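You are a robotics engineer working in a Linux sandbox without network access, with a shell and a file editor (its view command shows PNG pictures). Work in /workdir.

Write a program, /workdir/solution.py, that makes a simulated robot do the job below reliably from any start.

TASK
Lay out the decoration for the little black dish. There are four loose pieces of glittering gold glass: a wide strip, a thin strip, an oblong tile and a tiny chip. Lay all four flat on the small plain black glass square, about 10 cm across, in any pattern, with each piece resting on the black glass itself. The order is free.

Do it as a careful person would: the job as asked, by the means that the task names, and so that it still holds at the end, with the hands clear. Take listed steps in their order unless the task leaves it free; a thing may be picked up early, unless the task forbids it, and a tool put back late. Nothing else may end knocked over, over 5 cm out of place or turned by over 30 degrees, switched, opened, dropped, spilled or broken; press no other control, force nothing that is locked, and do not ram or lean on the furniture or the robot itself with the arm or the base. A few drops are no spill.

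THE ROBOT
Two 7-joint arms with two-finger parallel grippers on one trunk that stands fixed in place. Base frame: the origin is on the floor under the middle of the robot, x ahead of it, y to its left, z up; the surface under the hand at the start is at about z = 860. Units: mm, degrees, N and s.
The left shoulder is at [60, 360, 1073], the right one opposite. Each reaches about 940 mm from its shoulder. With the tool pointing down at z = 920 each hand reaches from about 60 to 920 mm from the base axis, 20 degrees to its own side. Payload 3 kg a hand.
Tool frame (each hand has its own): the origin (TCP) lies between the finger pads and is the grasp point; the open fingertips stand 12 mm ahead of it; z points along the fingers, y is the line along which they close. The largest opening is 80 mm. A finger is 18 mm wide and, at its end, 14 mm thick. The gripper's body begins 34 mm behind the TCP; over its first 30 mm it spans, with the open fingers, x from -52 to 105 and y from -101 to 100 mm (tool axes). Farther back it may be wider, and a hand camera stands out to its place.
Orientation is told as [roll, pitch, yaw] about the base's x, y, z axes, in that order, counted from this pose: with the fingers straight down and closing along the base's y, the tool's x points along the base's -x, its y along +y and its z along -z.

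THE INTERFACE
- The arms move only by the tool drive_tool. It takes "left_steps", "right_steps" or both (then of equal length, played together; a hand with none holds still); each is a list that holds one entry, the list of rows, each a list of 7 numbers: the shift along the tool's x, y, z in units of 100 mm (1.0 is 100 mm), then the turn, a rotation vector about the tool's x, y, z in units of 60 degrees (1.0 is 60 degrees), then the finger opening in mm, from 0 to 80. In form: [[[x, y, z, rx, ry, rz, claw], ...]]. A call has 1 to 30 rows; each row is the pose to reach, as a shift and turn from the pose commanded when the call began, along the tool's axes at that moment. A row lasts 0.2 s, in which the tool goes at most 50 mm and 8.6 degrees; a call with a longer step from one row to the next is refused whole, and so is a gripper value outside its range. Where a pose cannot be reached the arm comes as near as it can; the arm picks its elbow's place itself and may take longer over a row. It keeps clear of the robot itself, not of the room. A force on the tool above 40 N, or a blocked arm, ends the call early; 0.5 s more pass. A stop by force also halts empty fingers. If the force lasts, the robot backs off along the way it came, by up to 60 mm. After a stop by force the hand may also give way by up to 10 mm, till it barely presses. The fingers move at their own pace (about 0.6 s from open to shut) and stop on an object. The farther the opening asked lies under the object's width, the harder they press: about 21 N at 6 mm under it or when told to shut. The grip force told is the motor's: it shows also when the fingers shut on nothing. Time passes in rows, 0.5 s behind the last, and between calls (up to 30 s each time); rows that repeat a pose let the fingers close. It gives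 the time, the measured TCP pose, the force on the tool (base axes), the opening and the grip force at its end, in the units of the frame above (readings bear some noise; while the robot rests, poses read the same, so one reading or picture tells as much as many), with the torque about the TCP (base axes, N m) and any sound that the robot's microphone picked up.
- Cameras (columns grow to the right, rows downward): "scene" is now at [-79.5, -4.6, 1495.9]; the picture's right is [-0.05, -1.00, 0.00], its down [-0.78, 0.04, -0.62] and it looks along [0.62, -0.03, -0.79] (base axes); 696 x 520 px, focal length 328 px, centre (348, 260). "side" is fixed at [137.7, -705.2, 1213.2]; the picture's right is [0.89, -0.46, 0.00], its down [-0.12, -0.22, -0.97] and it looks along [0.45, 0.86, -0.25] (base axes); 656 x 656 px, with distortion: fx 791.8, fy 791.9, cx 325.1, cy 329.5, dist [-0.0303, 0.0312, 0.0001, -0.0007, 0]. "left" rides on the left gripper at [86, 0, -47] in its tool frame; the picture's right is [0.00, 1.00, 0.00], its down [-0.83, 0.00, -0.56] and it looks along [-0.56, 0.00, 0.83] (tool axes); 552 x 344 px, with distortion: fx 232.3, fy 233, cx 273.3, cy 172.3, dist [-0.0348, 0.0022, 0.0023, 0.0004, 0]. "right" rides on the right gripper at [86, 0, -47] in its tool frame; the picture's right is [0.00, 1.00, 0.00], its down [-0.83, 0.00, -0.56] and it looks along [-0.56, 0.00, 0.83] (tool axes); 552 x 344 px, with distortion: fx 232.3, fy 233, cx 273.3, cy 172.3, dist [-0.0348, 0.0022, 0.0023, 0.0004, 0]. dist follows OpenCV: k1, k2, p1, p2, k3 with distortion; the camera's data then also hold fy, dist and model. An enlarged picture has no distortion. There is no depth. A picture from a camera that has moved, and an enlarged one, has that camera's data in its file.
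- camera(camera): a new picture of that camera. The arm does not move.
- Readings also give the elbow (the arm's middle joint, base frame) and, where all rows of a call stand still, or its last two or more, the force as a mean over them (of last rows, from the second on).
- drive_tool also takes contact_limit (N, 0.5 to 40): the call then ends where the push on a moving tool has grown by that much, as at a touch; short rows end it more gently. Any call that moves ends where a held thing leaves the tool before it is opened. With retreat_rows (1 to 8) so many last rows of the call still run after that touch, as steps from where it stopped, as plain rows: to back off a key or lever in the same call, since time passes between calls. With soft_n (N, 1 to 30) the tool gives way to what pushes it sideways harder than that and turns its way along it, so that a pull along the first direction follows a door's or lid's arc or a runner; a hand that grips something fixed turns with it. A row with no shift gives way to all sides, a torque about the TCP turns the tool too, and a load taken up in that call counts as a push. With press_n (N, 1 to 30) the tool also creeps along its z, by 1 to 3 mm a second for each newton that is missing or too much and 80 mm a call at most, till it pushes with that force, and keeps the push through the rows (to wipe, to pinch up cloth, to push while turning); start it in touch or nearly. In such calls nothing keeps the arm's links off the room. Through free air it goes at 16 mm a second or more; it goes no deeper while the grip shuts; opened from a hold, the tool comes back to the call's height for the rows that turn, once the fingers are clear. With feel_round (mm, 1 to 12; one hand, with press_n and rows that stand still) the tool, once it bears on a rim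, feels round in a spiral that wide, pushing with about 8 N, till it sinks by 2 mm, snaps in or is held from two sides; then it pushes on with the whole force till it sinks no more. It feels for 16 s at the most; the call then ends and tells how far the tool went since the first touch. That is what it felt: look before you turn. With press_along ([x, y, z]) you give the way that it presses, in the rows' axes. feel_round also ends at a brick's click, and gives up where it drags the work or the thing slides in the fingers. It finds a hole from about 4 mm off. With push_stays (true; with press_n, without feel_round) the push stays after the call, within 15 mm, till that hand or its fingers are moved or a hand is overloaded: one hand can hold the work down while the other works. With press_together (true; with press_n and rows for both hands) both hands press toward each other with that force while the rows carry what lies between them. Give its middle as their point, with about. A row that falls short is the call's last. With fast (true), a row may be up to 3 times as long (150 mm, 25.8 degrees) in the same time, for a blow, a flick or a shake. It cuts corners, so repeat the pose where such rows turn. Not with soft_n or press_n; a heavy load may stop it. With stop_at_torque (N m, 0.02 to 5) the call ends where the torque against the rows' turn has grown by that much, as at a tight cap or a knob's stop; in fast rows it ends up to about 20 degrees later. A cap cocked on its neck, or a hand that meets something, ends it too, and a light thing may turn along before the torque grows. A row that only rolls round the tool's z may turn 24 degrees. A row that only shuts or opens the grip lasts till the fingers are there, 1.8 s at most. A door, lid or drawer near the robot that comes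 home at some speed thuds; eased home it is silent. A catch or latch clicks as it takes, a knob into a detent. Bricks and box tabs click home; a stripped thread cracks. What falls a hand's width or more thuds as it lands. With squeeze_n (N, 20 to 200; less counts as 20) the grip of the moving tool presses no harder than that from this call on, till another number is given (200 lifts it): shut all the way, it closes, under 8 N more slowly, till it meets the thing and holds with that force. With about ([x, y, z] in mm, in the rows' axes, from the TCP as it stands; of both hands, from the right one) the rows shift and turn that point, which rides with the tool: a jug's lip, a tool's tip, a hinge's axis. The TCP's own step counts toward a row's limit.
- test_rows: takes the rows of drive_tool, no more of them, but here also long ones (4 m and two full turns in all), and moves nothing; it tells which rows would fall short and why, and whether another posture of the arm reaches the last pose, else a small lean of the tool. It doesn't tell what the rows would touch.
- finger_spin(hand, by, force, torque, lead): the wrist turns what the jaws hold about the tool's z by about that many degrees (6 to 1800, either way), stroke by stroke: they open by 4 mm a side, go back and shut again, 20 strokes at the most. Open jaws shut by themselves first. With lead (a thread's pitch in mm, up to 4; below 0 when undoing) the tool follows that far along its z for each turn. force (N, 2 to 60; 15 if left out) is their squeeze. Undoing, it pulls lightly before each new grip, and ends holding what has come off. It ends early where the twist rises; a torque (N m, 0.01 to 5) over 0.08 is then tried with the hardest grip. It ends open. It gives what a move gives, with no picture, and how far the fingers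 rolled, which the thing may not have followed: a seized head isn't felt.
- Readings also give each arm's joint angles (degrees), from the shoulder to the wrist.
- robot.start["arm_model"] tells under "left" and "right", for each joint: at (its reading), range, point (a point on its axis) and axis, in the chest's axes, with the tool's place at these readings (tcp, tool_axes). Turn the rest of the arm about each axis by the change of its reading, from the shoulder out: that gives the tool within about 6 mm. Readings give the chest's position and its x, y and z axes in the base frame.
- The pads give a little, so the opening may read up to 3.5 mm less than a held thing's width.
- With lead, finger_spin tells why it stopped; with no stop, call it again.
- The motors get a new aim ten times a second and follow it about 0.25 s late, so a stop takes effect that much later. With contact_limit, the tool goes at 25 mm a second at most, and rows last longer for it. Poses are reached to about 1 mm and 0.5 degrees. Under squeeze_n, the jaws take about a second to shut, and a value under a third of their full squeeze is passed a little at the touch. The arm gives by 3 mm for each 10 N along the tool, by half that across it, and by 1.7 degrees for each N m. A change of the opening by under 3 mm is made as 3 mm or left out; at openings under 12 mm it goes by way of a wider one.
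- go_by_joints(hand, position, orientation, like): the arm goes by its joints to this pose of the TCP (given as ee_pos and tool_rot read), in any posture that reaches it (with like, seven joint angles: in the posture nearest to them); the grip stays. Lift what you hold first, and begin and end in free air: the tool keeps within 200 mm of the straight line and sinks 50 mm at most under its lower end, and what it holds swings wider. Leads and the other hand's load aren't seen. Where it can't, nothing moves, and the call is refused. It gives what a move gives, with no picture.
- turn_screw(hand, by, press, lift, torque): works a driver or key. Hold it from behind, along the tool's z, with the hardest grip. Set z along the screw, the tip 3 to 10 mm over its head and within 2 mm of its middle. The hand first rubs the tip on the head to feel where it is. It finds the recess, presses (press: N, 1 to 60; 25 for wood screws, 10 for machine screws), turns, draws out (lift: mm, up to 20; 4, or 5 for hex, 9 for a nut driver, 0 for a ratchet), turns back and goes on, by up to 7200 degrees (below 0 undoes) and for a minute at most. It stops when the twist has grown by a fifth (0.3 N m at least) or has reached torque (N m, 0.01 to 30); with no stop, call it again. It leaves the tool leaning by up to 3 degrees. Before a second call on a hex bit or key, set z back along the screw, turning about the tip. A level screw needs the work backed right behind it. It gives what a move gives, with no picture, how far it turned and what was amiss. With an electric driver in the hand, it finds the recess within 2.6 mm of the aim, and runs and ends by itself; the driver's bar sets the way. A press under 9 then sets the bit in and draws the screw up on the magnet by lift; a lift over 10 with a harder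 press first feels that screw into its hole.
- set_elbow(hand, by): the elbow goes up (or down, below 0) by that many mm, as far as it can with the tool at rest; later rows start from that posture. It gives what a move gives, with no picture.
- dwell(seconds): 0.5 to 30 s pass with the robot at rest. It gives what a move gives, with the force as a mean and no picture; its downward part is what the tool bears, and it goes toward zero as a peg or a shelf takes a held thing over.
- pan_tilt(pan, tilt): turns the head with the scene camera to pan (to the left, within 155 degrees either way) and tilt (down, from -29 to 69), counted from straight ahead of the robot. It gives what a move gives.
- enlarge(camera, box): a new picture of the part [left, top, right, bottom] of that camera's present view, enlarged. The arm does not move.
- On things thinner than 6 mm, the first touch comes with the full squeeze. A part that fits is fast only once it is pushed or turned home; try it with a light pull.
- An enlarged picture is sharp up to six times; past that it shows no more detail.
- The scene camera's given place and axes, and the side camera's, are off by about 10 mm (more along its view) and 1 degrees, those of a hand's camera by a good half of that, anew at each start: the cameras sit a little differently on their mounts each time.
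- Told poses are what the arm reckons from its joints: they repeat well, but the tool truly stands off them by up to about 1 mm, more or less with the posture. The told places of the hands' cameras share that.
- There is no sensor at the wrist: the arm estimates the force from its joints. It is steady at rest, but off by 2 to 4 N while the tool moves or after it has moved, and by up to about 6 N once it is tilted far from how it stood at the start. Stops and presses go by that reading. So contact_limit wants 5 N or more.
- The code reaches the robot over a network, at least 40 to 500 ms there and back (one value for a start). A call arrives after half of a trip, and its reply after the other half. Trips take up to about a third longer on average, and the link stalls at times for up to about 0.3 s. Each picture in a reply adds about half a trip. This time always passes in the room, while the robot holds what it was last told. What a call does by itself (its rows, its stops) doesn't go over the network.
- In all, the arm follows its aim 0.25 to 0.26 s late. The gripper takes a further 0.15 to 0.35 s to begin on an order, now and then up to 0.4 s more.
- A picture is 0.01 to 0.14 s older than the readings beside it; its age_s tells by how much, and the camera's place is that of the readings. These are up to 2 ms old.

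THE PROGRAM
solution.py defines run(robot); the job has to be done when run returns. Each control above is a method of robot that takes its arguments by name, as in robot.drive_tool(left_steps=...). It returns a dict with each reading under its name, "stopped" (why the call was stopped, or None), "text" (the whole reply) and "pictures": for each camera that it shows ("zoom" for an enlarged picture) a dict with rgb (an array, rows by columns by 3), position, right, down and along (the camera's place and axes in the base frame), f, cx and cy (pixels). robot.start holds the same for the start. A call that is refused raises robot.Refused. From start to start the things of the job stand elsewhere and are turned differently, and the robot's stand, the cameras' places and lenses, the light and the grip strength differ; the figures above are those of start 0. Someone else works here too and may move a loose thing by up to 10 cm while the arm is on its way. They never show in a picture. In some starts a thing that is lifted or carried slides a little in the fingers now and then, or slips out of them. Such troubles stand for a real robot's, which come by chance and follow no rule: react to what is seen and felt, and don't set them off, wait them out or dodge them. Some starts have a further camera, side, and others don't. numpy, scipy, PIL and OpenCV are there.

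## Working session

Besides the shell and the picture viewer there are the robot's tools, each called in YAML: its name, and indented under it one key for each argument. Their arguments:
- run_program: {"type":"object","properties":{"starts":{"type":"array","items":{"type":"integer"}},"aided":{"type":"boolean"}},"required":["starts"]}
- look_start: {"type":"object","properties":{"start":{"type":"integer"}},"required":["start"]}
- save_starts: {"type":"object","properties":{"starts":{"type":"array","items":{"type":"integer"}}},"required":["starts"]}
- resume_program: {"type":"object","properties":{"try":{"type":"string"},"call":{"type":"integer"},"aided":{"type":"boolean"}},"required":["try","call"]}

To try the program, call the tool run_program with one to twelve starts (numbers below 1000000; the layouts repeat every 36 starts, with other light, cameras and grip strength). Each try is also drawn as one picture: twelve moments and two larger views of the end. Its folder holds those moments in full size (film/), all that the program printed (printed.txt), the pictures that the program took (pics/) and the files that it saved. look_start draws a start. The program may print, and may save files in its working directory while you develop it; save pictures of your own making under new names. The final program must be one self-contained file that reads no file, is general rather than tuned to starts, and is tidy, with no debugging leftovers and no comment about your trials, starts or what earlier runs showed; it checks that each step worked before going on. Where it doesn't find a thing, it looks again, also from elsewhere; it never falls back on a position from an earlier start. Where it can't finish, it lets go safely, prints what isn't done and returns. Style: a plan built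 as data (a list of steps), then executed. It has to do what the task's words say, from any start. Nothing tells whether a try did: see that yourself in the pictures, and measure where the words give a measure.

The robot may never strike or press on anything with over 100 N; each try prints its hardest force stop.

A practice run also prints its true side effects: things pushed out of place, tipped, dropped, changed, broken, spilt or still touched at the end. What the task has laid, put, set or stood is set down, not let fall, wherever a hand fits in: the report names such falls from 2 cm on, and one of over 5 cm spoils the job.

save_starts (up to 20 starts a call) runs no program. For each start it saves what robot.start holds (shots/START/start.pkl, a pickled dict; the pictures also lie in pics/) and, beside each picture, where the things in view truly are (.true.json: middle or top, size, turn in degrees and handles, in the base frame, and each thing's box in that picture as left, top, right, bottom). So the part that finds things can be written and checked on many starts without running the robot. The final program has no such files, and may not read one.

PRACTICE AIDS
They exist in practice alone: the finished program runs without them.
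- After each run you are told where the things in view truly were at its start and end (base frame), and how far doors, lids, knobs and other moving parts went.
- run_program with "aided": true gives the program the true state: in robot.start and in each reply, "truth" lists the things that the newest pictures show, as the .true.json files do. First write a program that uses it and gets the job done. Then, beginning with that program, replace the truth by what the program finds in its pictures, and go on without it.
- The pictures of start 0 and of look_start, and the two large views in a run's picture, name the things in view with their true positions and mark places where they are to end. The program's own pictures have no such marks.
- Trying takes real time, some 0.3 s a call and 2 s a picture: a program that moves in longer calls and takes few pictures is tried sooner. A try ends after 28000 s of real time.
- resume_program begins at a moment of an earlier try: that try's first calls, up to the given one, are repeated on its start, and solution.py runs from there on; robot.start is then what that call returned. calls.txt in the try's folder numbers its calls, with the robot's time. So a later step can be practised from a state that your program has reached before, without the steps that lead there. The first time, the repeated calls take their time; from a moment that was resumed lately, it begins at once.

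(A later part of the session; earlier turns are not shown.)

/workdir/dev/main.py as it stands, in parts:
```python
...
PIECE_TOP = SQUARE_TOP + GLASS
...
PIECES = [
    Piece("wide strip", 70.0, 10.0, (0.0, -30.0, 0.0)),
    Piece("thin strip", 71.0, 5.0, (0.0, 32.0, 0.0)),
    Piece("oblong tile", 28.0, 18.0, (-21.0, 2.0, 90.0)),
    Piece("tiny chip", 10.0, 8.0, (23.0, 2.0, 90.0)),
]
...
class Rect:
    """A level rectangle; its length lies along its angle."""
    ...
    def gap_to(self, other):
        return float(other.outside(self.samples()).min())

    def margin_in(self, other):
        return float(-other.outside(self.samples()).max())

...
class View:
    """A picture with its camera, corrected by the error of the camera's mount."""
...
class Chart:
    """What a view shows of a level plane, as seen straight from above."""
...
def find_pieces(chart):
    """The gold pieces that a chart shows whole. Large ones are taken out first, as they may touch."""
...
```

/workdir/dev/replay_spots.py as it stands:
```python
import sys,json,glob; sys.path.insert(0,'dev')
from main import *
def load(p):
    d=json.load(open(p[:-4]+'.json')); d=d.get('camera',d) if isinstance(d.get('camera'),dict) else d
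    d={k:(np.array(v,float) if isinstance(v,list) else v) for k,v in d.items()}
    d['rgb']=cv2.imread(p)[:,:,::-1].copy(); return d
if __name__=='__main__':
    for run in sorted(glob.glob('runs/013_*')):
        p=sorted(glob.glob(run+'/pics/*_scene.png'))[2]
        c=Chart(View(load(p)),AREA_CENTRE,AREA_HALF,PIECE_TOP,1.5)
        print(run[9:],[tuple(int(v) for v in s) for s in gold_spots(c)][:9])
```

run_program:
  starts: [182,437,1448,3251,7214,18017,44444,90023,200006,400025,720032,936035]
  aided: false

```text
start 182: the program ran to its end; ended at 169 s after 105 calls; force stops 0; side effects: none; picture: runs/015_start182/film.png
truly, at the start (base frame, mm): wide dichroic glass strip middle [563.0, -115.0, 864.0], turned 132.0 degrees; black glass square middle [323.0, 120.0, 861.0], turned -84.0 degrees; thin dichroic glass strip middle [625.0, -35.0, 864.0], turned 45.0 degrees; dichroic glass tile middle [613.0, -13.0, 864.0], turned -123.0 degrees; small dichroic glass chip middle [613.0, -33.0, 864.0], turned 166.0 degrees; big black glass sheet middle [614.0, -157.0, 861.0], turned -90.0 degrees; big white glass sheet middle [726.0, -279.0, 864.0], turned -90.0 degrees; clear glass strip middle [600.0, 445.0, 869.0], turned -87.0 degrees; turquoise frit jar lid middle [800.0, -475.0, 965.0], turned -152.0 degrees; gridded cutting board middle [620.0, 445.0, 864.0], turned -90.0 degrees; long clear glass sheet middle [809.0, 57.0, 864.0], turned 53.0 degrees; white glass square middle [535.0, -485.0, 861.0], turned -88.0 degrees; turquoise frit jar middle [800.0, -475.0, 915.0], turned -152.0 degrees; glass scoring wheel middle [814.0, 370.0, 868.0], turned -82.0 degrees; marker pen middle [865.0, 330.0, 869.0], turned -78.0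 degrees; narrow glue brush middle [875.0, -149.0, 864.0], turned -92.0 degrees
truly, at the end (base frame, mm): wide dichroic glass strip middle [326.0, 89.0, 864.0], turned -174.0 degrees; black glass square middle [323.0, 120.0, 861.0], turned -84.0 degrees; thin dichroic glass strip middle [321.0, 151.0, 864.0], turned 6.0 degrees; dichroic glass tile middle [302.0, 120.0, 864.0], turned -83.0 degrees; small dichroic glass chip middle [346.0, 125.0, 864.0], turned -86.0 degrees; clear glass square middle [535.0, -605.0, 861.0], turned -93.0 degrees; measuring jug middle [545.0, 765.0, 932.0], turned -90.0 degrees; white glass square middle [535.0, -485.0, 861.0], turned -88.0 degrees; clear glass strip middle [600.0, 445.0, 869.0], turned -87.0 degrees; gridded cutting board middle [620.0, 445.0, 864.0], turned -90.0 degrees; fused white glass blank middle [522.0, -855.0, 863.0], turned -92.0 degrees; glass grinder plug middle [520.0, 944.0, 938.0], turned 0.0 degrees; grinder switch middle [685.0, 760.0, 899.0], turned to -13.0 degrees (shut -13.0, open 13.0); teaspoon middle [705.0, -540.0, 867.0], turned -87.0 degrees
truly, parts that move: grinder switch turns from -13 (shut) to 13 (open) degrees: -13 at the start, -13 to -13 on the way, -13 at the end
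done: lay the wide strip
done: lay the thin strip
done: lay the oblong tile
done: lay the tiny chip
done: take the hands away
all four pieces lie flat on the black square

start 437: the program ran to its end; ended at 167 s after 108 calls; force stops 0; side effects: none; picture: runs/015_start437/film.png
truly, at the start (base frame, mm): wide dichroic glass strip middle [592.0, -136.0, 864.0], turned 153.0 degrees; black glass square middle [411.0, -124.0, 861.0], turned 171.0 degrees; thin dichroic glass strip middle [675.0, -85.0, 864.0], turned 45.0 degrees; dichroic glass tile middle [663.0, -63.0, 864.0], turned -123.0 degrees; small dichroic glass chip middle [663.0, -83.0, 864.0], turned 166.0 degrees; big black glass sheet middle [664.0, -207.0, 861.0], turned -90.0 degrees; white glass square middle [585.0, -535.0, 861.0], turned -88.0 degrees; clear glass strip middle [650.0, 395.0, 869.0], turned -87.0 degrees; gridded cutting board middle [670.0, 395.0, 864.0], turned -90.0 degrees; big white glass sheet middle [776.0, -329.0, 864.0], turned -90.0 degrees; long clear glass sheet middle [859.0, 7.0, 864.0], turned 53.0 degrees; clear glass square middle [585.0, -655.0, 861.0], turned -93.0 degrees
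truly, at the end (base frame, mm): wide dichroic glass strip middle [440.0, -126.0, 864.0], turned -98.0 degrees; black glass square middle [411.0, -124.0, 861.0], turned 171.0 degrees; thin dichroic glass strip middle [379.0, -119.0, 864.0], turned 82.0 degrees; dichroic glass tile middle [405.0, -143.0, 864.0], turned 172.0 degrees; small dichroic glass chip middle [414.0, -101.0, 864.0], turned 171.0 degrees; measuring jug middle [595.0, 715.0, 932.0], turned -90.0 degrees; white glass square middle [585.0, -535.0, 861.0], turned -88.0 degrees; clear glass square middle [585.0, -655.0, 861.0], turned -93.0 degrees; glass grinder plug middle [570.0, 894.0, 938.0], turned 0.0 degrees; clear glass strip middle [650.0, 395.0, 869.0], turned -87.0 degrees
done: lay the wide strip
done: lay the thin strip
done: lay the oblong tile
done: lay the tiny chip
done: take the hands away
all four pieces lie flat on the black square

start 1448: the program ran to its end; ended at 227 s after 109 calls; force stops 0; side effects: none; picture: runs/015_start1448/film.png
truly, at the start (base frame, mm): wide dichroic glass strip middle [551.0, -214.0, 864.0], turned -67.0 degrees; black glass square middle [429.0, 131.0, 861.0], turned 16.0 degrees; thin dichroic glass strip middle [675.0, -35.0, 864.0], turned 45.0 degrees; dichroic glass tile middle [663.0, -13.0, 864.0], turned -123.0 degrees; small dichroic glass chip middle [663.0, -33.0, 864.0], turned 166.0 degrees; white glass square middle [585.0, -485.0, 861.0], turned -88.0 degrees; big white glass sheet middle [776.0, -279.0, 864.0], turned -90.0 degrees; turquoise frit jar lid middle [850.0, -475.0, 965.0], turned -152.0 degrees; big black glass sheet middle [664.0, -157.0, 861.0], turned -90.0 degrees; turquoise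 frit jar middle [850.0, -475.0, 915.0], turned -152.0 degrees; clear glass strip middle [650.0, 445.0, 869.0], turned -87.0 degrees; long clear glass sheet middle [859.0, 57.0, 864.0], turned 53.0 degrees; gridded cutting board middle [670.0, 445.0, 864.0], turned -90.0 degrees; vanilla frit jar lid middle [835.0, -580.0, 945.0], turned -85.0 degrees; teaspoon middle [755.0, -540.0, 867.0], turned -87.0 degrees; clear glass square middle [585.0, -605.0, 861.0], turned -93.0 degrees
truly, at the end (base frame, mm): wide dichroic glass strip middle [437.0, 101.0, 864.0], turned 16.0 degrees; black glass square middle [429.0, 131.0, 861.0], turned 16.0 degrees; thin dichroic glass strip middle [421.0, 161.0, 864.0], turned 16.0 degrees; dichroic glass tile middle [407.0, 128.0, 864.0], turned -72.0 degrees; small dichroic glass chip middle [450.0, 139.0, 864.0], turned -76.0 degrees; clear glass square middle [585.0, -605.0, 861.0], turned -93.0 degrees; white glass square middle [585.0, -485.0, 861.0], turned -88.0 degrees; measuring jug middle [595.0, 765.0, 932.0], turned -90.0 degrees; clear glass strip middle [650.0, 445.0, 869.0], turned -87.0 degrees; gridded cutting board middle [670.0, 445.0, 864.0], turned -90.0 degrees; fused white glass blank middle [572.0, -855.0, 863.0], turned -92.0 degrees
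done: lay the wide strip
done: lay the thin strip
done: lay the oblong tile
done: lay the tiny chip
done: take the hands away
all four pieces lie flat on the black square

start 3251: the program ran to its end; ended at 178 s after 106 calls; force stops 0; side effects: none; picture: runs/015_start3251/film.png
truly, at the start (base frame, mm): wide dichroic glass strip middle [560.0, -78.0, 864.0], turned 27.0 degrees; black glass square middle [350.0, 10.0, 861.0], turned -127.0 degrees; thin dichroic glass strip middle [675.0, 15.0, 864.0], turned 45.0 degrees; dichroic glass tile middle [663.0, 37.0, 864.0], turned -123.0 degrees; small dichroic glass chip middle [663.0, 17.0, 864.0], turned 166.0 degrees; big black glass sheet middle [664.0, -107.0, 861.0], turned -90.0 degrees; big white glass sheet middle [776.0, -229.0, 864.0], turned -90.0 degrees; white glass square middle [585.0, -435.0, 861.0], turned -88.0 degrees; clear glass strip middle [650.0, 495.0, 869.0], turned -87.0 degrees; gridded cutting board middle [670.0, 495.0, 864.0], turned -90.0 degrees; turquoise frit jar lid middle [850.0, -425.0, 965.0], turned -152.0 degrees; turquoise frit jar middle [850.0, -425.0, 915.0], turned -152.0 degrees; glass scoring wheel middle [864.0, 420.0, 868.0], turned -82.0 degrees; narrow glue brush middle [925.0, -99.0, 864.0], turned -92.0 degrees; teaspoon middle [755.0, -490.0, 867.0], turned -87.0 degrees; marker pen middle [915.0, 380.0, 869.0], turned -78.0 degrees
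truly, at the end (base frame, mm): wide dichroic glass strip middle [374.0, -8.0, 864.0], turned -126.0 degrees; black glass square middle [350.0, 10.0, 861.0], turned -127.0 degrees; thin dichroic glass strip middle [325.0, 29.0, 864.0], turned -126.0 degrees; dichroic glass tile middle [336.0, -6.0, 864.0], turned 144.0 degrees; small dichroic glass chip middle [357.0, 34.0, 864.0], turned 143.0 degrees; clear glass square middle [585.0, -555.0, 861.0], turned -93.0 degrees; white glass square middle [585.0, -435.0, 861.0], turned -88.0 degrees; clear glass strip middle [650.0, 495.0, 869.0], turned -87.0 degrees; fused white glass blank middle [572.0, -805.0, 863.0], turned -92.0 degrees; gridded cutting board middle [670.0, 495.0, 864.0], turned -90.0 degrees
done: lay the wide strip
done: lay the thin strip
done: lay the oblong tile
done: lay the tiny chip
done: take the hands away
all four pieces lie flat on the black square

start 7214: the program ran to its end; ended at 177 s after 106 calls; force stops 0; side effects: none; picture: runs/015_start7214/film.png
truly, at the start (base frame, mm): wide dichroic glass strip middle [580.0, -144.0, 864.0], turned -20.0 degrees; black glass square middle [365.0, 66.0, 861.0], turned -156.0 degrees; thin dichroic glass strip middle [625.0, 15.0, 864.0], turned 45.0 degrees; dichroic glass tile middle [613.0, 37.0, 864.0], turned -123.0 degrees; small dichroic glass chip middle [613.0, 17.0, 864.0], turned 166.0 degrees; big black glass sheet middle [614.0, -107.0, 861.0], turned -90.0 degrees; big white glass sheet middle [726.0, -229.0, 864.0], turned -90.0 degrees; clear glass strip middle [600.0, 495.0, 869.0], turned -87.0 degrees; gridded cutting board middle [620.0, 495.0, 864.0], turned -90.0 degrees; white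 glass square middle [535.0, -435.0, 861.0], turned -88.0 degrees; turquoise frit jar lid middle [800.0, -425.0, 965.0], turned -152.0 degrees; turquoise frit jar middle [800.0, -425.0, 915.0], turned -152.0 degrees; long clear glass sheet middle [809.0, 107.0, 864.0], turned 53.0 degrees; glass scoring wheel middle [814.0, 420.0, 868.0], turned -82.0 degrees; narrow glue brush middle [875.0, -99.0, 864.0], turned -92.0 degrees; marker pen middle [865.0, 380.0, 869.0], turned -78.0 degrees
truly, at the end (base frame, mm): wide dichroic glass strip middle [376.0, 37.0, 864.0], turned 24.0 degrees; black glass square middle [365.0, 66.0, 861.0], turned -156.0 degrees; thin dichroic glass strip middle [351.0, 94.0, 864.0], turned 23.0 degrees; dichroic glass tile middle [347.0, 56.0, 864.0], turned 114.0 degrees; small dichroic glass chip middle [386.0, 76.0, 864.0], turned 111.0 degrees; clear glass square middle [535.0, -555.0, 861.0], turned -93.0 degrees; white glass square middle [535.0, -435.0, 861.0], turned -88.0 degrees; clear glass strip middle [600.0, 495.0, 869.0], turned -87.0 degrees; measuring jug middle [545.0, 815.0, 932.0], turned -90.0 degrees; gridded cutting board middle [620.0, 495.0, 864.0], turned -90.0 degrees; fused white glass blank middle [522.0, -805.0, 863.0], turned -92.0 degrees; frit cup middle [715.0, -635.0, 888.0], turned -90.0 degrees; teaspoon middle [705.0, -490.0, 867.0], turned -87.0 degrees
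done: lay the wide strip
done: lay the thin strip
done: lay the oblong tile
done: lay the tiny chip
done: take the hands away
all four pieces lie flat on the black square

start 18017: the program ran to its end; ended at 173 s after 105 calls; force stops 0; side effects: none; picture: runs/015_start18017/film.png
truly, at the start (base frame, mm): wide dichroic glass strip middle [566.0, -145.0, 864.0], turned -51.0 degrees; black glass square middle [393.0, 292.0, 861.0], turned -134.0 degrees; thin dichroic glass strip middle [625.0, -35.0, 864.0], turned 45.0 degrees; dichroic glass tile middle [613.0, -13.0, 864.0], turned -123.0 degrees; small dichroic glass chip middle [613.0, -33.0, 864.0], turned 166.0 degrees; big black glass sheet middle [614.0, -157.0, 861.0], turned -90.0 degrees; clear glass strip middle [600.0, 445.0, 869.0], turned -87.0 degrees; big white glass sheet middle [726.0, -279.0, 864.0], turned -90.0 degrees; gridded cutting board middle [620.0, 445.0, 864.0], turned -90.0 degrees; turquoise frit jar lid middle [800.0, -475.0, 965.0], turned -152.0 degrees; white glass square middle [535.0, -485.0, 861.0], turned -88.0 degrees; turquoise frit jar middle [800.0, -475.0, 915.0], turned -152.0 degrees; glass scoring wheel middle [814.0, 370.0, 868.0], turned -82.0 degrees; long clear glass sheet middle [809.0, 57.0, 864.0], turned 53.0 degrees; vanilla frit jar lid middle [785.0, -580.0, 945.0], turned -85.0 degrees; teaspoon middle [705.0, -540.0, 867.0], turned -87.0 degrees
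truly, at the end (base frame, mm): wide dichroic glass strip middle [416.0, 270.0, 864.0], turned 46.0 degrees; black glass square middle [393.0, 292.0, 861.0], turned -134.0 degrees; thin dichroic glass strip middle [371.0, 313.0, 864.0], turned 46.0 degrees; dichroic glass tile middle [378.0, 277.0, 864.0], turned -42.0 degrees; small dichroic glass chip middle [412.0, 305.0, 864.0], turned -45.0 degrees; clear glass square middle [535.0, -605.0, 861.0], turned -93.0 degrees; measuring jug middle [545.0, 765.0, 932.0], turned -90.0 degrees; white glass square middle [535.0, -485.0, 861.0], turned -88.0 degrees; clear glass strip middle [600.0, 445.0, 869.0], turned -87.0 degrees; gridded cutting board middle [620.0, 445.0, 864.0], turned -90.0 degrees; fused white glass blank middle [522.0, -855.0, 863.0], turned -92.0 degrees; glass grinder plug middle [520.0, 944.0, 938.0], turned 0.0 degrees; grinder switch middle [685.0, 760.0, 899.0], turned to -13.0 degrees (shut -13.0, open 13.0); teaspoon middle [705.0, -540.0, 867.0], turned -87.0 degrees
truly, parts that move: grinder switch turns from -13 (shut) to 13 (open) degrees: -13 at the start, -13 to -13 on the way, -13 at the end
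done: lay the wide strip
done: lay the thin strip
done: lay the oblong tile
done: lay the tiny chip
done: take the hands away
all four pieces lie flat on the black square

start 44444: the program ran to its end; ended at 171 s after 103 calls; force stops 0; side effects: none; picture: runs/015_start44444/film.png
truly, at the start (base frame, mm): wide dichroic glass strip middle [609.0, -96.0, 864.0], turned 5.0 degrees; black glass square middle [418.0, -40.0, 861.0], turned -98.0 degrees; thin dichroic glass strip middle [675.0, -85.0, 864.0], turned 45.0 degrees; dichroic glass tile middle [663.0, -63.0, 864.0], turned -123.0 degrees; small dichroic glass chip middle [663.0, -83.0, 864.0], turned 166.0 degrees; big black glass sheet middle [664.0, -207.0, 861.0], turned -90.0 degrees; big white glass sheet middle [776.0, -329.0, 864.0], turned -90.0 degrees; long clear glass sheet middle [859.0, 7.0, 864.0], turned 53.0 degrees; clear glass strip middle [650.0, 395.0, 869.0], turned -87.0 degrees; gridded cutting board middle [670.0, 395.0, 864.0], turned -90.0 degrees; white glass square middle [585.0, -535.0, 861.0], turned -88.0 degrees; glass scoring wheel middle [864.0, 320.0, 868.0], turned -82.0 degrees; marker pen middle [915.0, 280.0, 869.0], turned -78.0 degrees; turquoise frit jar lid middle [850.0, -525.0, 965.0], turned -152.0 degrees; turquoise frit jar middle [850.0, -525.0, 915.0], turned -152.0 degrees; narrow glue brush middle [925.0, -199.0, 864.0], turned -92.0 degrees
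truly, at the end (base frame, mm): wide dichroic glass strip middle [447.0, -42.0, 864.0], turned 82.0 degrees; black glass square middle [418.0, -40.0, 861.0], turned -98.0 degrees; thin dichroic glass strip middle [387.0, -34.0, 864.0], turned 81.0 degrees; dichroic glass tile middle [412.0, -61.0, 864.0], turned 173.0 degrees; small dichroic glass chip middle [420.0, -17.0, 864.0], turned 170.0 degrees; measuring jug middle [595.0, 715.0, 932.0], turned -90.0 degrees; white glass square middle [585.0, -535.0, 861.0], turned -88.0 degrees; clear glass square middle [585.0, -655.0, 861.0], turned -93.0 degrees; glass grinder plug middle [570.0, 894.0, 938.0], turned 0.0 degrees; clear glass strip middle [650.0, 395.0, 869.0], turned -87.0 degrees
done: lay the wide strip
done: lay the thin strip
done: lay the oblong tile
done: lay the tiny chip
done: take the hands away
all four pieces lie flat on the black square

start 90023: the program ran to its end; ended at 198 s after 116 calls; force stops 0; side effects: none; picture: runs/015_start90023/film.png
truly, at the start (base frame, mm): wide dichroic glass strip middle [690.0, -39.0, 864.0], turned -7.0 degrees; black glass square middle [463.0, -107.0, 861.0], turned 104.0 degrees; thin dichroic glass strip middle [775.0, 15.0, 864.0], turned 45.0 degrees; dichroic glass tile middle [763.0, 37.0, 864.0], turned -123.0 degrees; small dichroic glass chip middle [763.0, 17.0, 864.0], turned 166.0 degrees; big black glass sheet middle [764.0, -107.0, 861.0], turned -90.0 degrees; white glass square middle [685.0, -435.0, 861.0], turned -88.0 degrees; big white glass sheet middle [876.0, -229.0, 864.0], turned -90.0 degrees; turquoise frit jar lid middle [950.0, -425.0, 965.0], turned -152.0 degrees; clear glass strip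 middle [750.0, 495.0, 869.0], turned -87.0 degrees; turquoise frit jar middle [950.0, -425.0, 915.0], turned -152.0 degrees; clear glass square middle [685.0, -555.0, 861.0], turned -93.0 degrees; gridded cutting board middle [770.0, 495.0, 864.0], turned -90.0 degrees
truly, at the end (base frame, mm): wide dichroic glass strip middle [470.0, -136.0, 864.0], turned 15.0 degrees; black glass square middle [463.0, -107.0, 861.0], turned 104.0 degrees; thin dichroic glass strip middle [455.0, -76.0, 864.0], turned 14.0 degrees; dichroic glass tile middle [442.0, -111.0, 864.0], turned 105.0 degrees; small dichroic glass chip middle [485.0, -101.0, 864.0], turned 102.0 degrees; clear glass square middle [685.0, -555.0, 861.0], turned -93.0 degrees
done: lay the wide strip
done: lay the thin strip
done: lay the oblong tile
done: lay the tiny chip
done: take the hands away
all four pieces lie flat on the black square

start 200006: the program ran to its end; ended at 218 s after 106 calls; force stops 0; side effects: none; picture: runs/015_start200006/film.png
truly, at the start (base frame, mm): wide dichroic glass strip middle [540.0, -208.0, 864.0], turned 63.0 degrees; black glass square middle [312.0, 174.0, 861.0], turned 68.0 degrees; thin dichroic glass strip middle [625.0, -35.0, 864.0], turned 45.0 degrees; dichroic glass tile middle [613.0, -13.0, 864.0], turned -123.0 degrees; small dichroic glass chip middle [613.0, -33.0, 864.0], turned 166.0 degrees; big white glass sheet middle [726.0, -279.0, 864.0], turned -90.0 degrees; big black glass sheet middle [614.0, -157.0, 861.0], turned -90.0 degrees; turquoise frit jar lid middle [800.0, -475.0, 965.0], turned -152.0 degrees; turquoise frit jar middle [800.0, -475.0, 915.0], turned -152.0 degrees; white glass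 square middle [535.0, -485.0, 861.0], turned -88.0 degrees; narrow glue brush middle [875.0, -149.0, 864.0], turned -92.0 degrees; vanilla frit jar lid middle [785.0, -580.0, 945.0], turned -85.0 degrees; teaspoon middle [705.0, -540.0, 867.0], turned -87.0 degrees; clear glass strip middle [600.0, 445.0, 869.0], turned -87.0 degrees; gridded cutting board middle [620.0, 445.0, 864.0], turned -90.0 degrees; vanilla frit jar middle [785.0, -580.0, 905.0], turned -85.0 degrees
truly, at the end (base frame, mm): wide dichroic glass strip middle [340.0, 163.0, 864.0], turned 69.0 degrees; black glass square middle [312.0, 174.0, 861.0], turned 68.0 degrees; thin dichroic glass strip middle [281.0, 186.0, 864.0], turned 69.0 degrees; dichroic glass tile middle [302.0, 156.0, 864.0], turned 159.0 degrees; small dichroic glass chip middle [320.0, 198.0, 864.0], turned 158.0 degrees; clear glass square middle [535.0, -605.0, 861.0], turned -93.0 degrees; measuring jug middle [545.0, 765.0, 932.0], turned -90.0 degrees; white glass square middle [535.0, -485.0, 861.0], turned -88.0 degrees; clear glass strip middle [600.0, 445.0, 869.0], turned -87.0 degrees; gridded cutting board middle [620.0, 445.0, 864.0], turned -90.0 degrees; fused white glass blank middle [522.0, -855.0, 863.0], turned -92.0 degrees; glass grinder plug middle [520.0, 944.0, 938.0], turned 0.0 degrees; grinder switch middle [685.0, 760.0, 899.0], turned to -13.0 degrees (shut -13.0, open 13.0); teaspoon middle [705.0, -540.0, 867.0], turned -87.0 degrees
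truly, parts that move: grinder switch turns from -13 (shut) to 13 (open) degrees: -13 at the start, -13 to -13 on the way, -13 at the end
done: lay the wide strip
done: lay the thin strip
done: lay the oblong tile
done: lay the tiny chip
done: take the hands away
all four pieces lie flat on the black square

start 400025: the program ran to its end; ended at 191 s after 106 calls; force stops 0; side effects: none; picture: runs/015_start400025/film.png
truly, at the start (base frame, mm): wide dichroic glass strip middle [466.0, -169.0, 863.0], turned -54.0 degrees; black glass square middle [540.0, 87.0, 861.0], turned 0.0 degrees; thin dichroic glass strip middle [625.0, -135.0, 864.0], turned 45.0 degrees; dichroic glass tile middle [613.0, -113.0, 864.0], turned -123.0 degrees; small dichroic glass chip middle [613.0, -133.0, 864.0], turned 166.0 degrees; big black glass sheet middle [614.0, -257.0, 861.0], turned -90.0 degrees; big white glass sheet middle [726.0, -379.0, 864.0], turned -90.0 degrees; white glass square middle [535.0, -585.0, 861.0], turned -88.0 degrees; clear glass strip middle [600.0, 345.0, 869.0], turned -87.0 degrees; turquoise frit jar lid middle [800.0, -575.0, 965.0], turned -152.0 degrees; gridded cutting board middle [620.0, 345.0, 864.0], turned -90.0 degrees; turquoise frit jar middle [800.0, -575.0, 915.0], turned -152.0 degrees; narrow glue brush middle [875.0, -249.0, 864.0], turned -92.0 degrees; teaspoon middle [705.0, -640.0, 867.0], turned -87.0 degrees; glass scoring wheel middle [814.0, 270.0, 868.0], turned -82.0 degrees; vanilla frit jar lid middle [785.0, -680.0, 945.0], turned -85.0 degrees
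truly, at the end (base frame, mm): wide dichroic glass strip middle [539.0, 56.0, 864.0], turned -1.0 degrees; black glass square middle [540.0, 87.0, 861.0], turned 0.0 degrees; thin dichroic glass strip middle [539.0, 119.0, 864.0], turned 0.0 degrees; dichroic glass tile middle [520.0, 89.0, 864.0], turned -89.0 degrees; small dichroic glass chip middle [564.0, 88.0, 864.0], turned -92.0 degrees; measuring jug middle [545.0, 665.0, 932.0], turned -90.0 degrees; white glass square middle [535.0, -585.0, 861.0], turned -88.0 degrees; clear glass square middle [535.0, -705.0, 861.0], turned -93.0 degrees; glass grinder plug middle [520.0, 844.0, 938.0], turned 0.0 degrees; grinder switch middle [685.0, 660.0, 899.0], turned to -13.0 degrees (shut -13.0, open 13.0); glass grinder cord middle [597.0, 811.0, 869.0]; clear glass strip middle [600.0, 345.0, 869.0], turned -87.0 degrees; gridded cutting board middle [620.0, 345.0, 864.0], turned -90.0 degrees
truly, parts that move: grinder switch turns from -13 (shut) to 13 (open) degrees: -13 at the start, -13 to -13 on the way, -13 at the end
done: lay the wide strip
done: lay the thin strip
done: lay the oblong tile
done: lay the tiny chip
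done: take the hands away
all four pieces lie flat on the black square

start 720032: the program ran to its end; ended at 169 s after 107 calls; force stops 0; side effects: none; picture: runs/015_start720032/film.png
truly, at the start (base frame, mm): wide dichroic glass strip middle [583.0, -130.0, 864.0], turned 82.0 degrees; black glass square middle [320.0, 252.0, 861.0], turned -169.0 degrees; thin dichroic glass strip middle [625.0, -35.0, 864.0], turned 45.0 degrees; dichroic glass tile middle [613.0, -13.0, 864.0], turned -123.0 degrees; small dichroic glass chip middle [613.0, -33.0, 864.0], turned 166.0 degrees; big black glass sheet middle [614.0, -157.0, 861.0], turned -90.0 degrees; clear glass strip middle [600.0, 445.0, 869.0], turned -87.0 degrees; big white glass sheet middle [726.0, -279.0, 864.0], turned -90.0 degrees; gridded cutting board middle [620.0, 445.0, 864.0], turned -90.0 degrees; white glass square middle [535.0, -485.0, 861.0], turned -88.0 degrees; turquoise frit jar lid middle [800.0, -475.0, 965.0], turned -152.0 degrees; turquoise frit jar middle [800.0, -475.0, 915.0], turned -152.0 degrees; glass scoring wheel middle [814.0, 370.0, 868.0], turned -82.0 degrees; narrow glue brush middle [875.0, -149.0, 864.0], turned -92.0 degrees; teaspoon middle [705.0, -540.0, 867.0], turned -87.0 degrees; clear glass square middle [535.0, -605.0, 861.0], turned -93.0 degrees
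truly, at the end (base frame, mm): wide dichroic glass strip middle [327.0, 223.0, 864.0], turned 11.0 degrees; black glass square middle [320.0, 252.0, 861.0], turned -169.0 degrees; thin dichroic glass strip middle [312.0, 284.0, 864.0], turned 11.0 degrees; dichroic glass tile middle [300.0, 251.0, 864.0], turned -78.0 degrees; small dichroic glass chip middle [344.0, 259.0, 864.0], turned -80.0 degrees; clear glass square middle [535.0, -605.0, 861.0], turned -93.0 degrees; white glass square middle [535.0, -485.0, 861.0], turned -88.0 degrees; measuring jug middle [545.0, 765.0, 932.0], turned -90.0 degrees; clear glass strip middle [600.0, 445.0, 869.0], turned -87.0 degrees; gridded cutting board middle [620.0, 445.0, 864.0], turned -90.0 degrees; fused white glass blank middle [522.0, -855.0, 863.0], turned -92.0 degrees; glass grinder plug middle [520.0, 944.0, 938.0], turned 0.0 degrees; teaspoon middle [705.0, -540.0, 867.0], turned -87.0 degrees; grinder switch middle [685.0, 760.0, 899.0], turned to -13.0 degrees (shut -13.0, open 13.0); frit cup middle [715.0, -685.0, 888.0], turned -90.0 degrees
truly, parts that move: grinder switch turns from -13 (shut) to 13 (open) degrees: -13 at the start, -13 to -13 on the way, -13 at the end
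done: lay the wide strip
done: lay the thin strip
done: lay the oblong tile
done: lay the tiny chip
done: take the hands away
all four pieces lie flat on the black square

start 936035: the program ran to its end; ended at 232 s after 133 calls; force stops 0; side effects: none; picture: runs/015_start936035/film.png
truly, at the start (base frame, mm): wide dichroic glass strip middle [825.0, -172.0, 863.0], turned -170.0 degrees; black glass square middle [327.0, -149.0, 861.0], turned 3.0 degrees; thin dichroic glass strip middle [675.0, -85.0, 864.0], turned 45.0 degrees; dichroic glass tile middle [663.0, -63.0, 864.0], turned -123.0 degrees; small dichroic glass chip middle [663.0, -83.0, 864.0], turned 166.0 degrees; clear glass strip middle [650.0, 395.0, 869.0], turned -87.0 degrees; gridded cutting board middle [670.0, 395.0, 864.0], turned -90.0 degrees; white glass square middle [585.0, -535.0, 861.0], turned -88.0 degrees; big black glass sheet middle [664.0, -207.0, 861.0], turned -90.0 degrees; long clear glass sheet middle [859.0, 7.0, 864.0], turned 53.0 degrees; big white glass sheet middle [776.0, -329.0, 864.0], turned -90.0 degrees; glass scoring wheel middle [864.0, 320.0, 868.0], turned -82.0 degrees; clear glass square middle [585.0, -655.0, 861.0], turned -93.0 degrees
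truly, at the end (base frame, mm): wide dichroic glass strip middle [330.0, -179.0, 864.0], turned -177.0 degrees; black glass square middle [327.0, -149.0, 861.0], turned 3.0 degrees; thin dichroic glass strip middle [325.0, -117.0, 864.0], turned 4.0 degrees; dichroic glass tile middle [306.0, -148.0, 864.0], turned -84.0 degrees; small dichroic glass chip middle [350.0, -146.0, 864.0], turned 93.0 degrees; measuring jug middle [595.0, 715.0, 932.0], turned -90.0 degrees; white glass square middle [585.0, -535.0, 861.0], turned -88.0 degrees; clear glass square middle [585.0, -655.0, 861.0], turned -93.0 degrees; glass grinder plug middle [570.0, 894.0, 938.0], turned 0.0 degrees; clear glass strip middle [650.0, 395.0, 869.0], turned -87.0 degrees
truly, parts that move: running pliers handle turns from 0 (shut) to 13 (open) degrees: 13 at the start, 13 to 13 on the way, 13 at the end; spray bottle trigger turns from 0 (shut) to 20 (open) degrees: -0 at the start, -0 to -0 on the way, -0 at the end
setback (lay the wide strip): the wide strip has moved
done: lay the wide strip
done: lay the thin strip
done: lay the oblong tile
done: lay the tiny chip
done: take the hands away
all four pieces lie flat on the black square
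```

```bash
cd /workdir && python3 - <<'EOF'
import sys,glob,os; sys.path.insert(0,'dev')
from main import *
from replay_spots import load
E={182:[(323,120,-84),(326,89,-174),(321,151,6),(302,120,-83),(346,125,-86)],
437:[(411,-124,171),(440,-126,-98),(379,-119,82),(405,-143,172),(414,-101,171)],
1448:[(429,131,16),(437,101,16),(421,161,16),(407,128,-72),(450,139,-76)],
3251:[(350,10,-127),(374,-8,-126),(325,29,-126),(336,-6,144),(357,34,143)],
7214:[(365,66,-156),(376,37,24),(351,94,23),(347,56,114),(386,76,111)],
18017:[(393,292,-134),(416,270,46),(371,313,46),(378,277,-42),(412,305,-45)],
44444:[(418,-40,-98),(447,-42,82),(387,-34,81),(412,-61,173),(420,-17,170)],
90023:[(463,-107,104),(470,-136,15),(455,-76,14),(442,-111,105),(485,-101,102)],
200006:[(312,174,68),(340,163,69),(281,186,69),(302,156,159),(320,198,158)],
400025:[(540,87,0),(539,56,-1),(539,119,0),(520,89,-89),(564,88,-92)],
720032:[(320,252,-169),(327,223,11),(312,284,11),(300,251,-78),(344,259,-80)],
936035:[(327,-149,3),(330,-179,-177),(325,-117,4),(306,-148,-84),(350,-146,93)]}
m=[];g=[]
for k,e in E.items():
    S=Rect(np.array(e[0][:2],float),e[0][2],100,100); R=[Rect(np.array(v[:2],float),v[2],p.length,p.width) for v,p in zip(e[1:],PIECES)]
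    m.append(min(r.margin_in(S) for r in R)); g.append(min(a.gap_to(b) for a in R for b in R if a is not b))
print('least margin %.1f least gap %.1f'%(min(m),min(g)))
ps=sorted(glob.glob('runs/015_start936035/pics/*_zoom.png')); ims=[]
for p in ps[:18]:
    v=View(load(p)); f=find_pieces(Chart(v,np.array([800.,-172.]),130,PIECE_TOP,0.5))
    if PIECES[0] in f:
        r=f[PIECES[0]]; print(os.path.basename(p),r.centre.round(1),round(r.angle,1)); ims.append(p)
ims=ims[:5]+[ps[-1]]
out=[]
for p in ims:
    im=cv2.resize(cv2.imread(p),(460,300)); cv2.putText(im,os.path.basename(p),(3,14),0,.5,(0,0,255),1); out.append(im)
while len(out)%3: out.append(out[0]*0)
cv2.imwrite('view/s936035.png',np.vstack([np.hstack(out[i:i+3]) for i in range(0,len(out),3)]))
EOF
cmp solution.py runs/015_start936035/solution.py && cmp solution.py runs/014_start145/solution.py && echo "same file"; grep -c '"side"' solution.py
```

```text
least margin 12.4 least gap 10.2
055_zoom.png [ 820.6 -172.3] 9.9
057_zoom.png [ 820.3 -172.4] 9.9
059_zoom.png [ 846.3 -169. ] 9.5
same file
0
```

View /workdir/view/s936035.png

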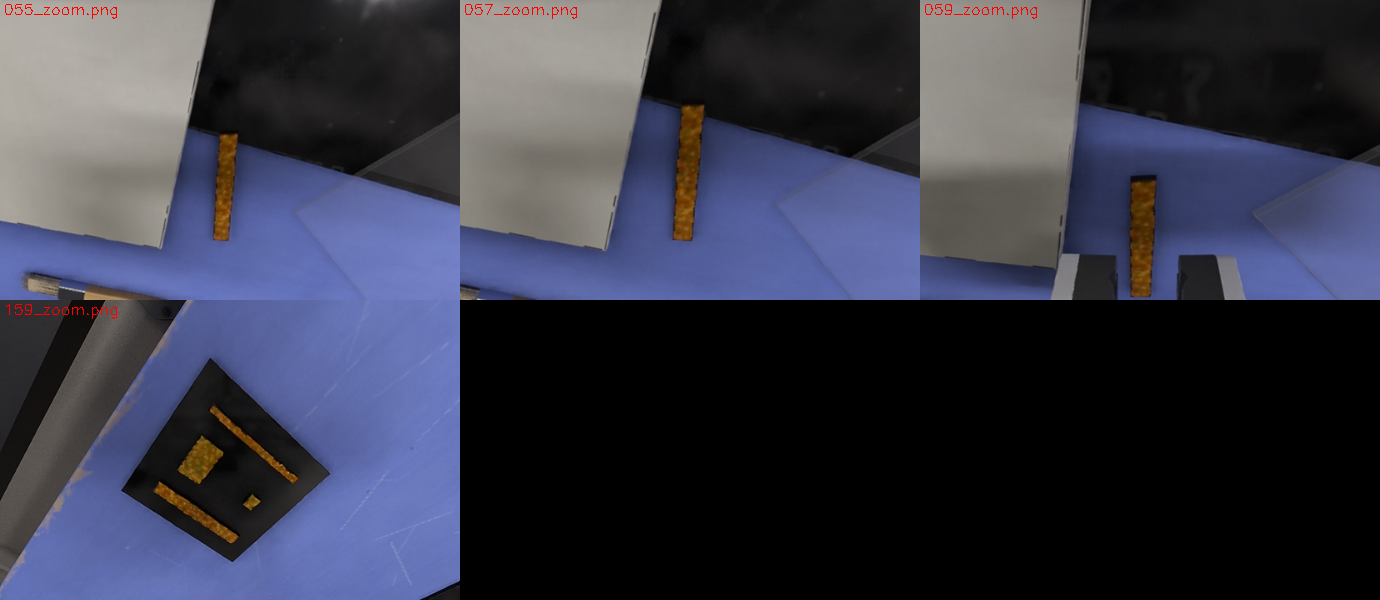

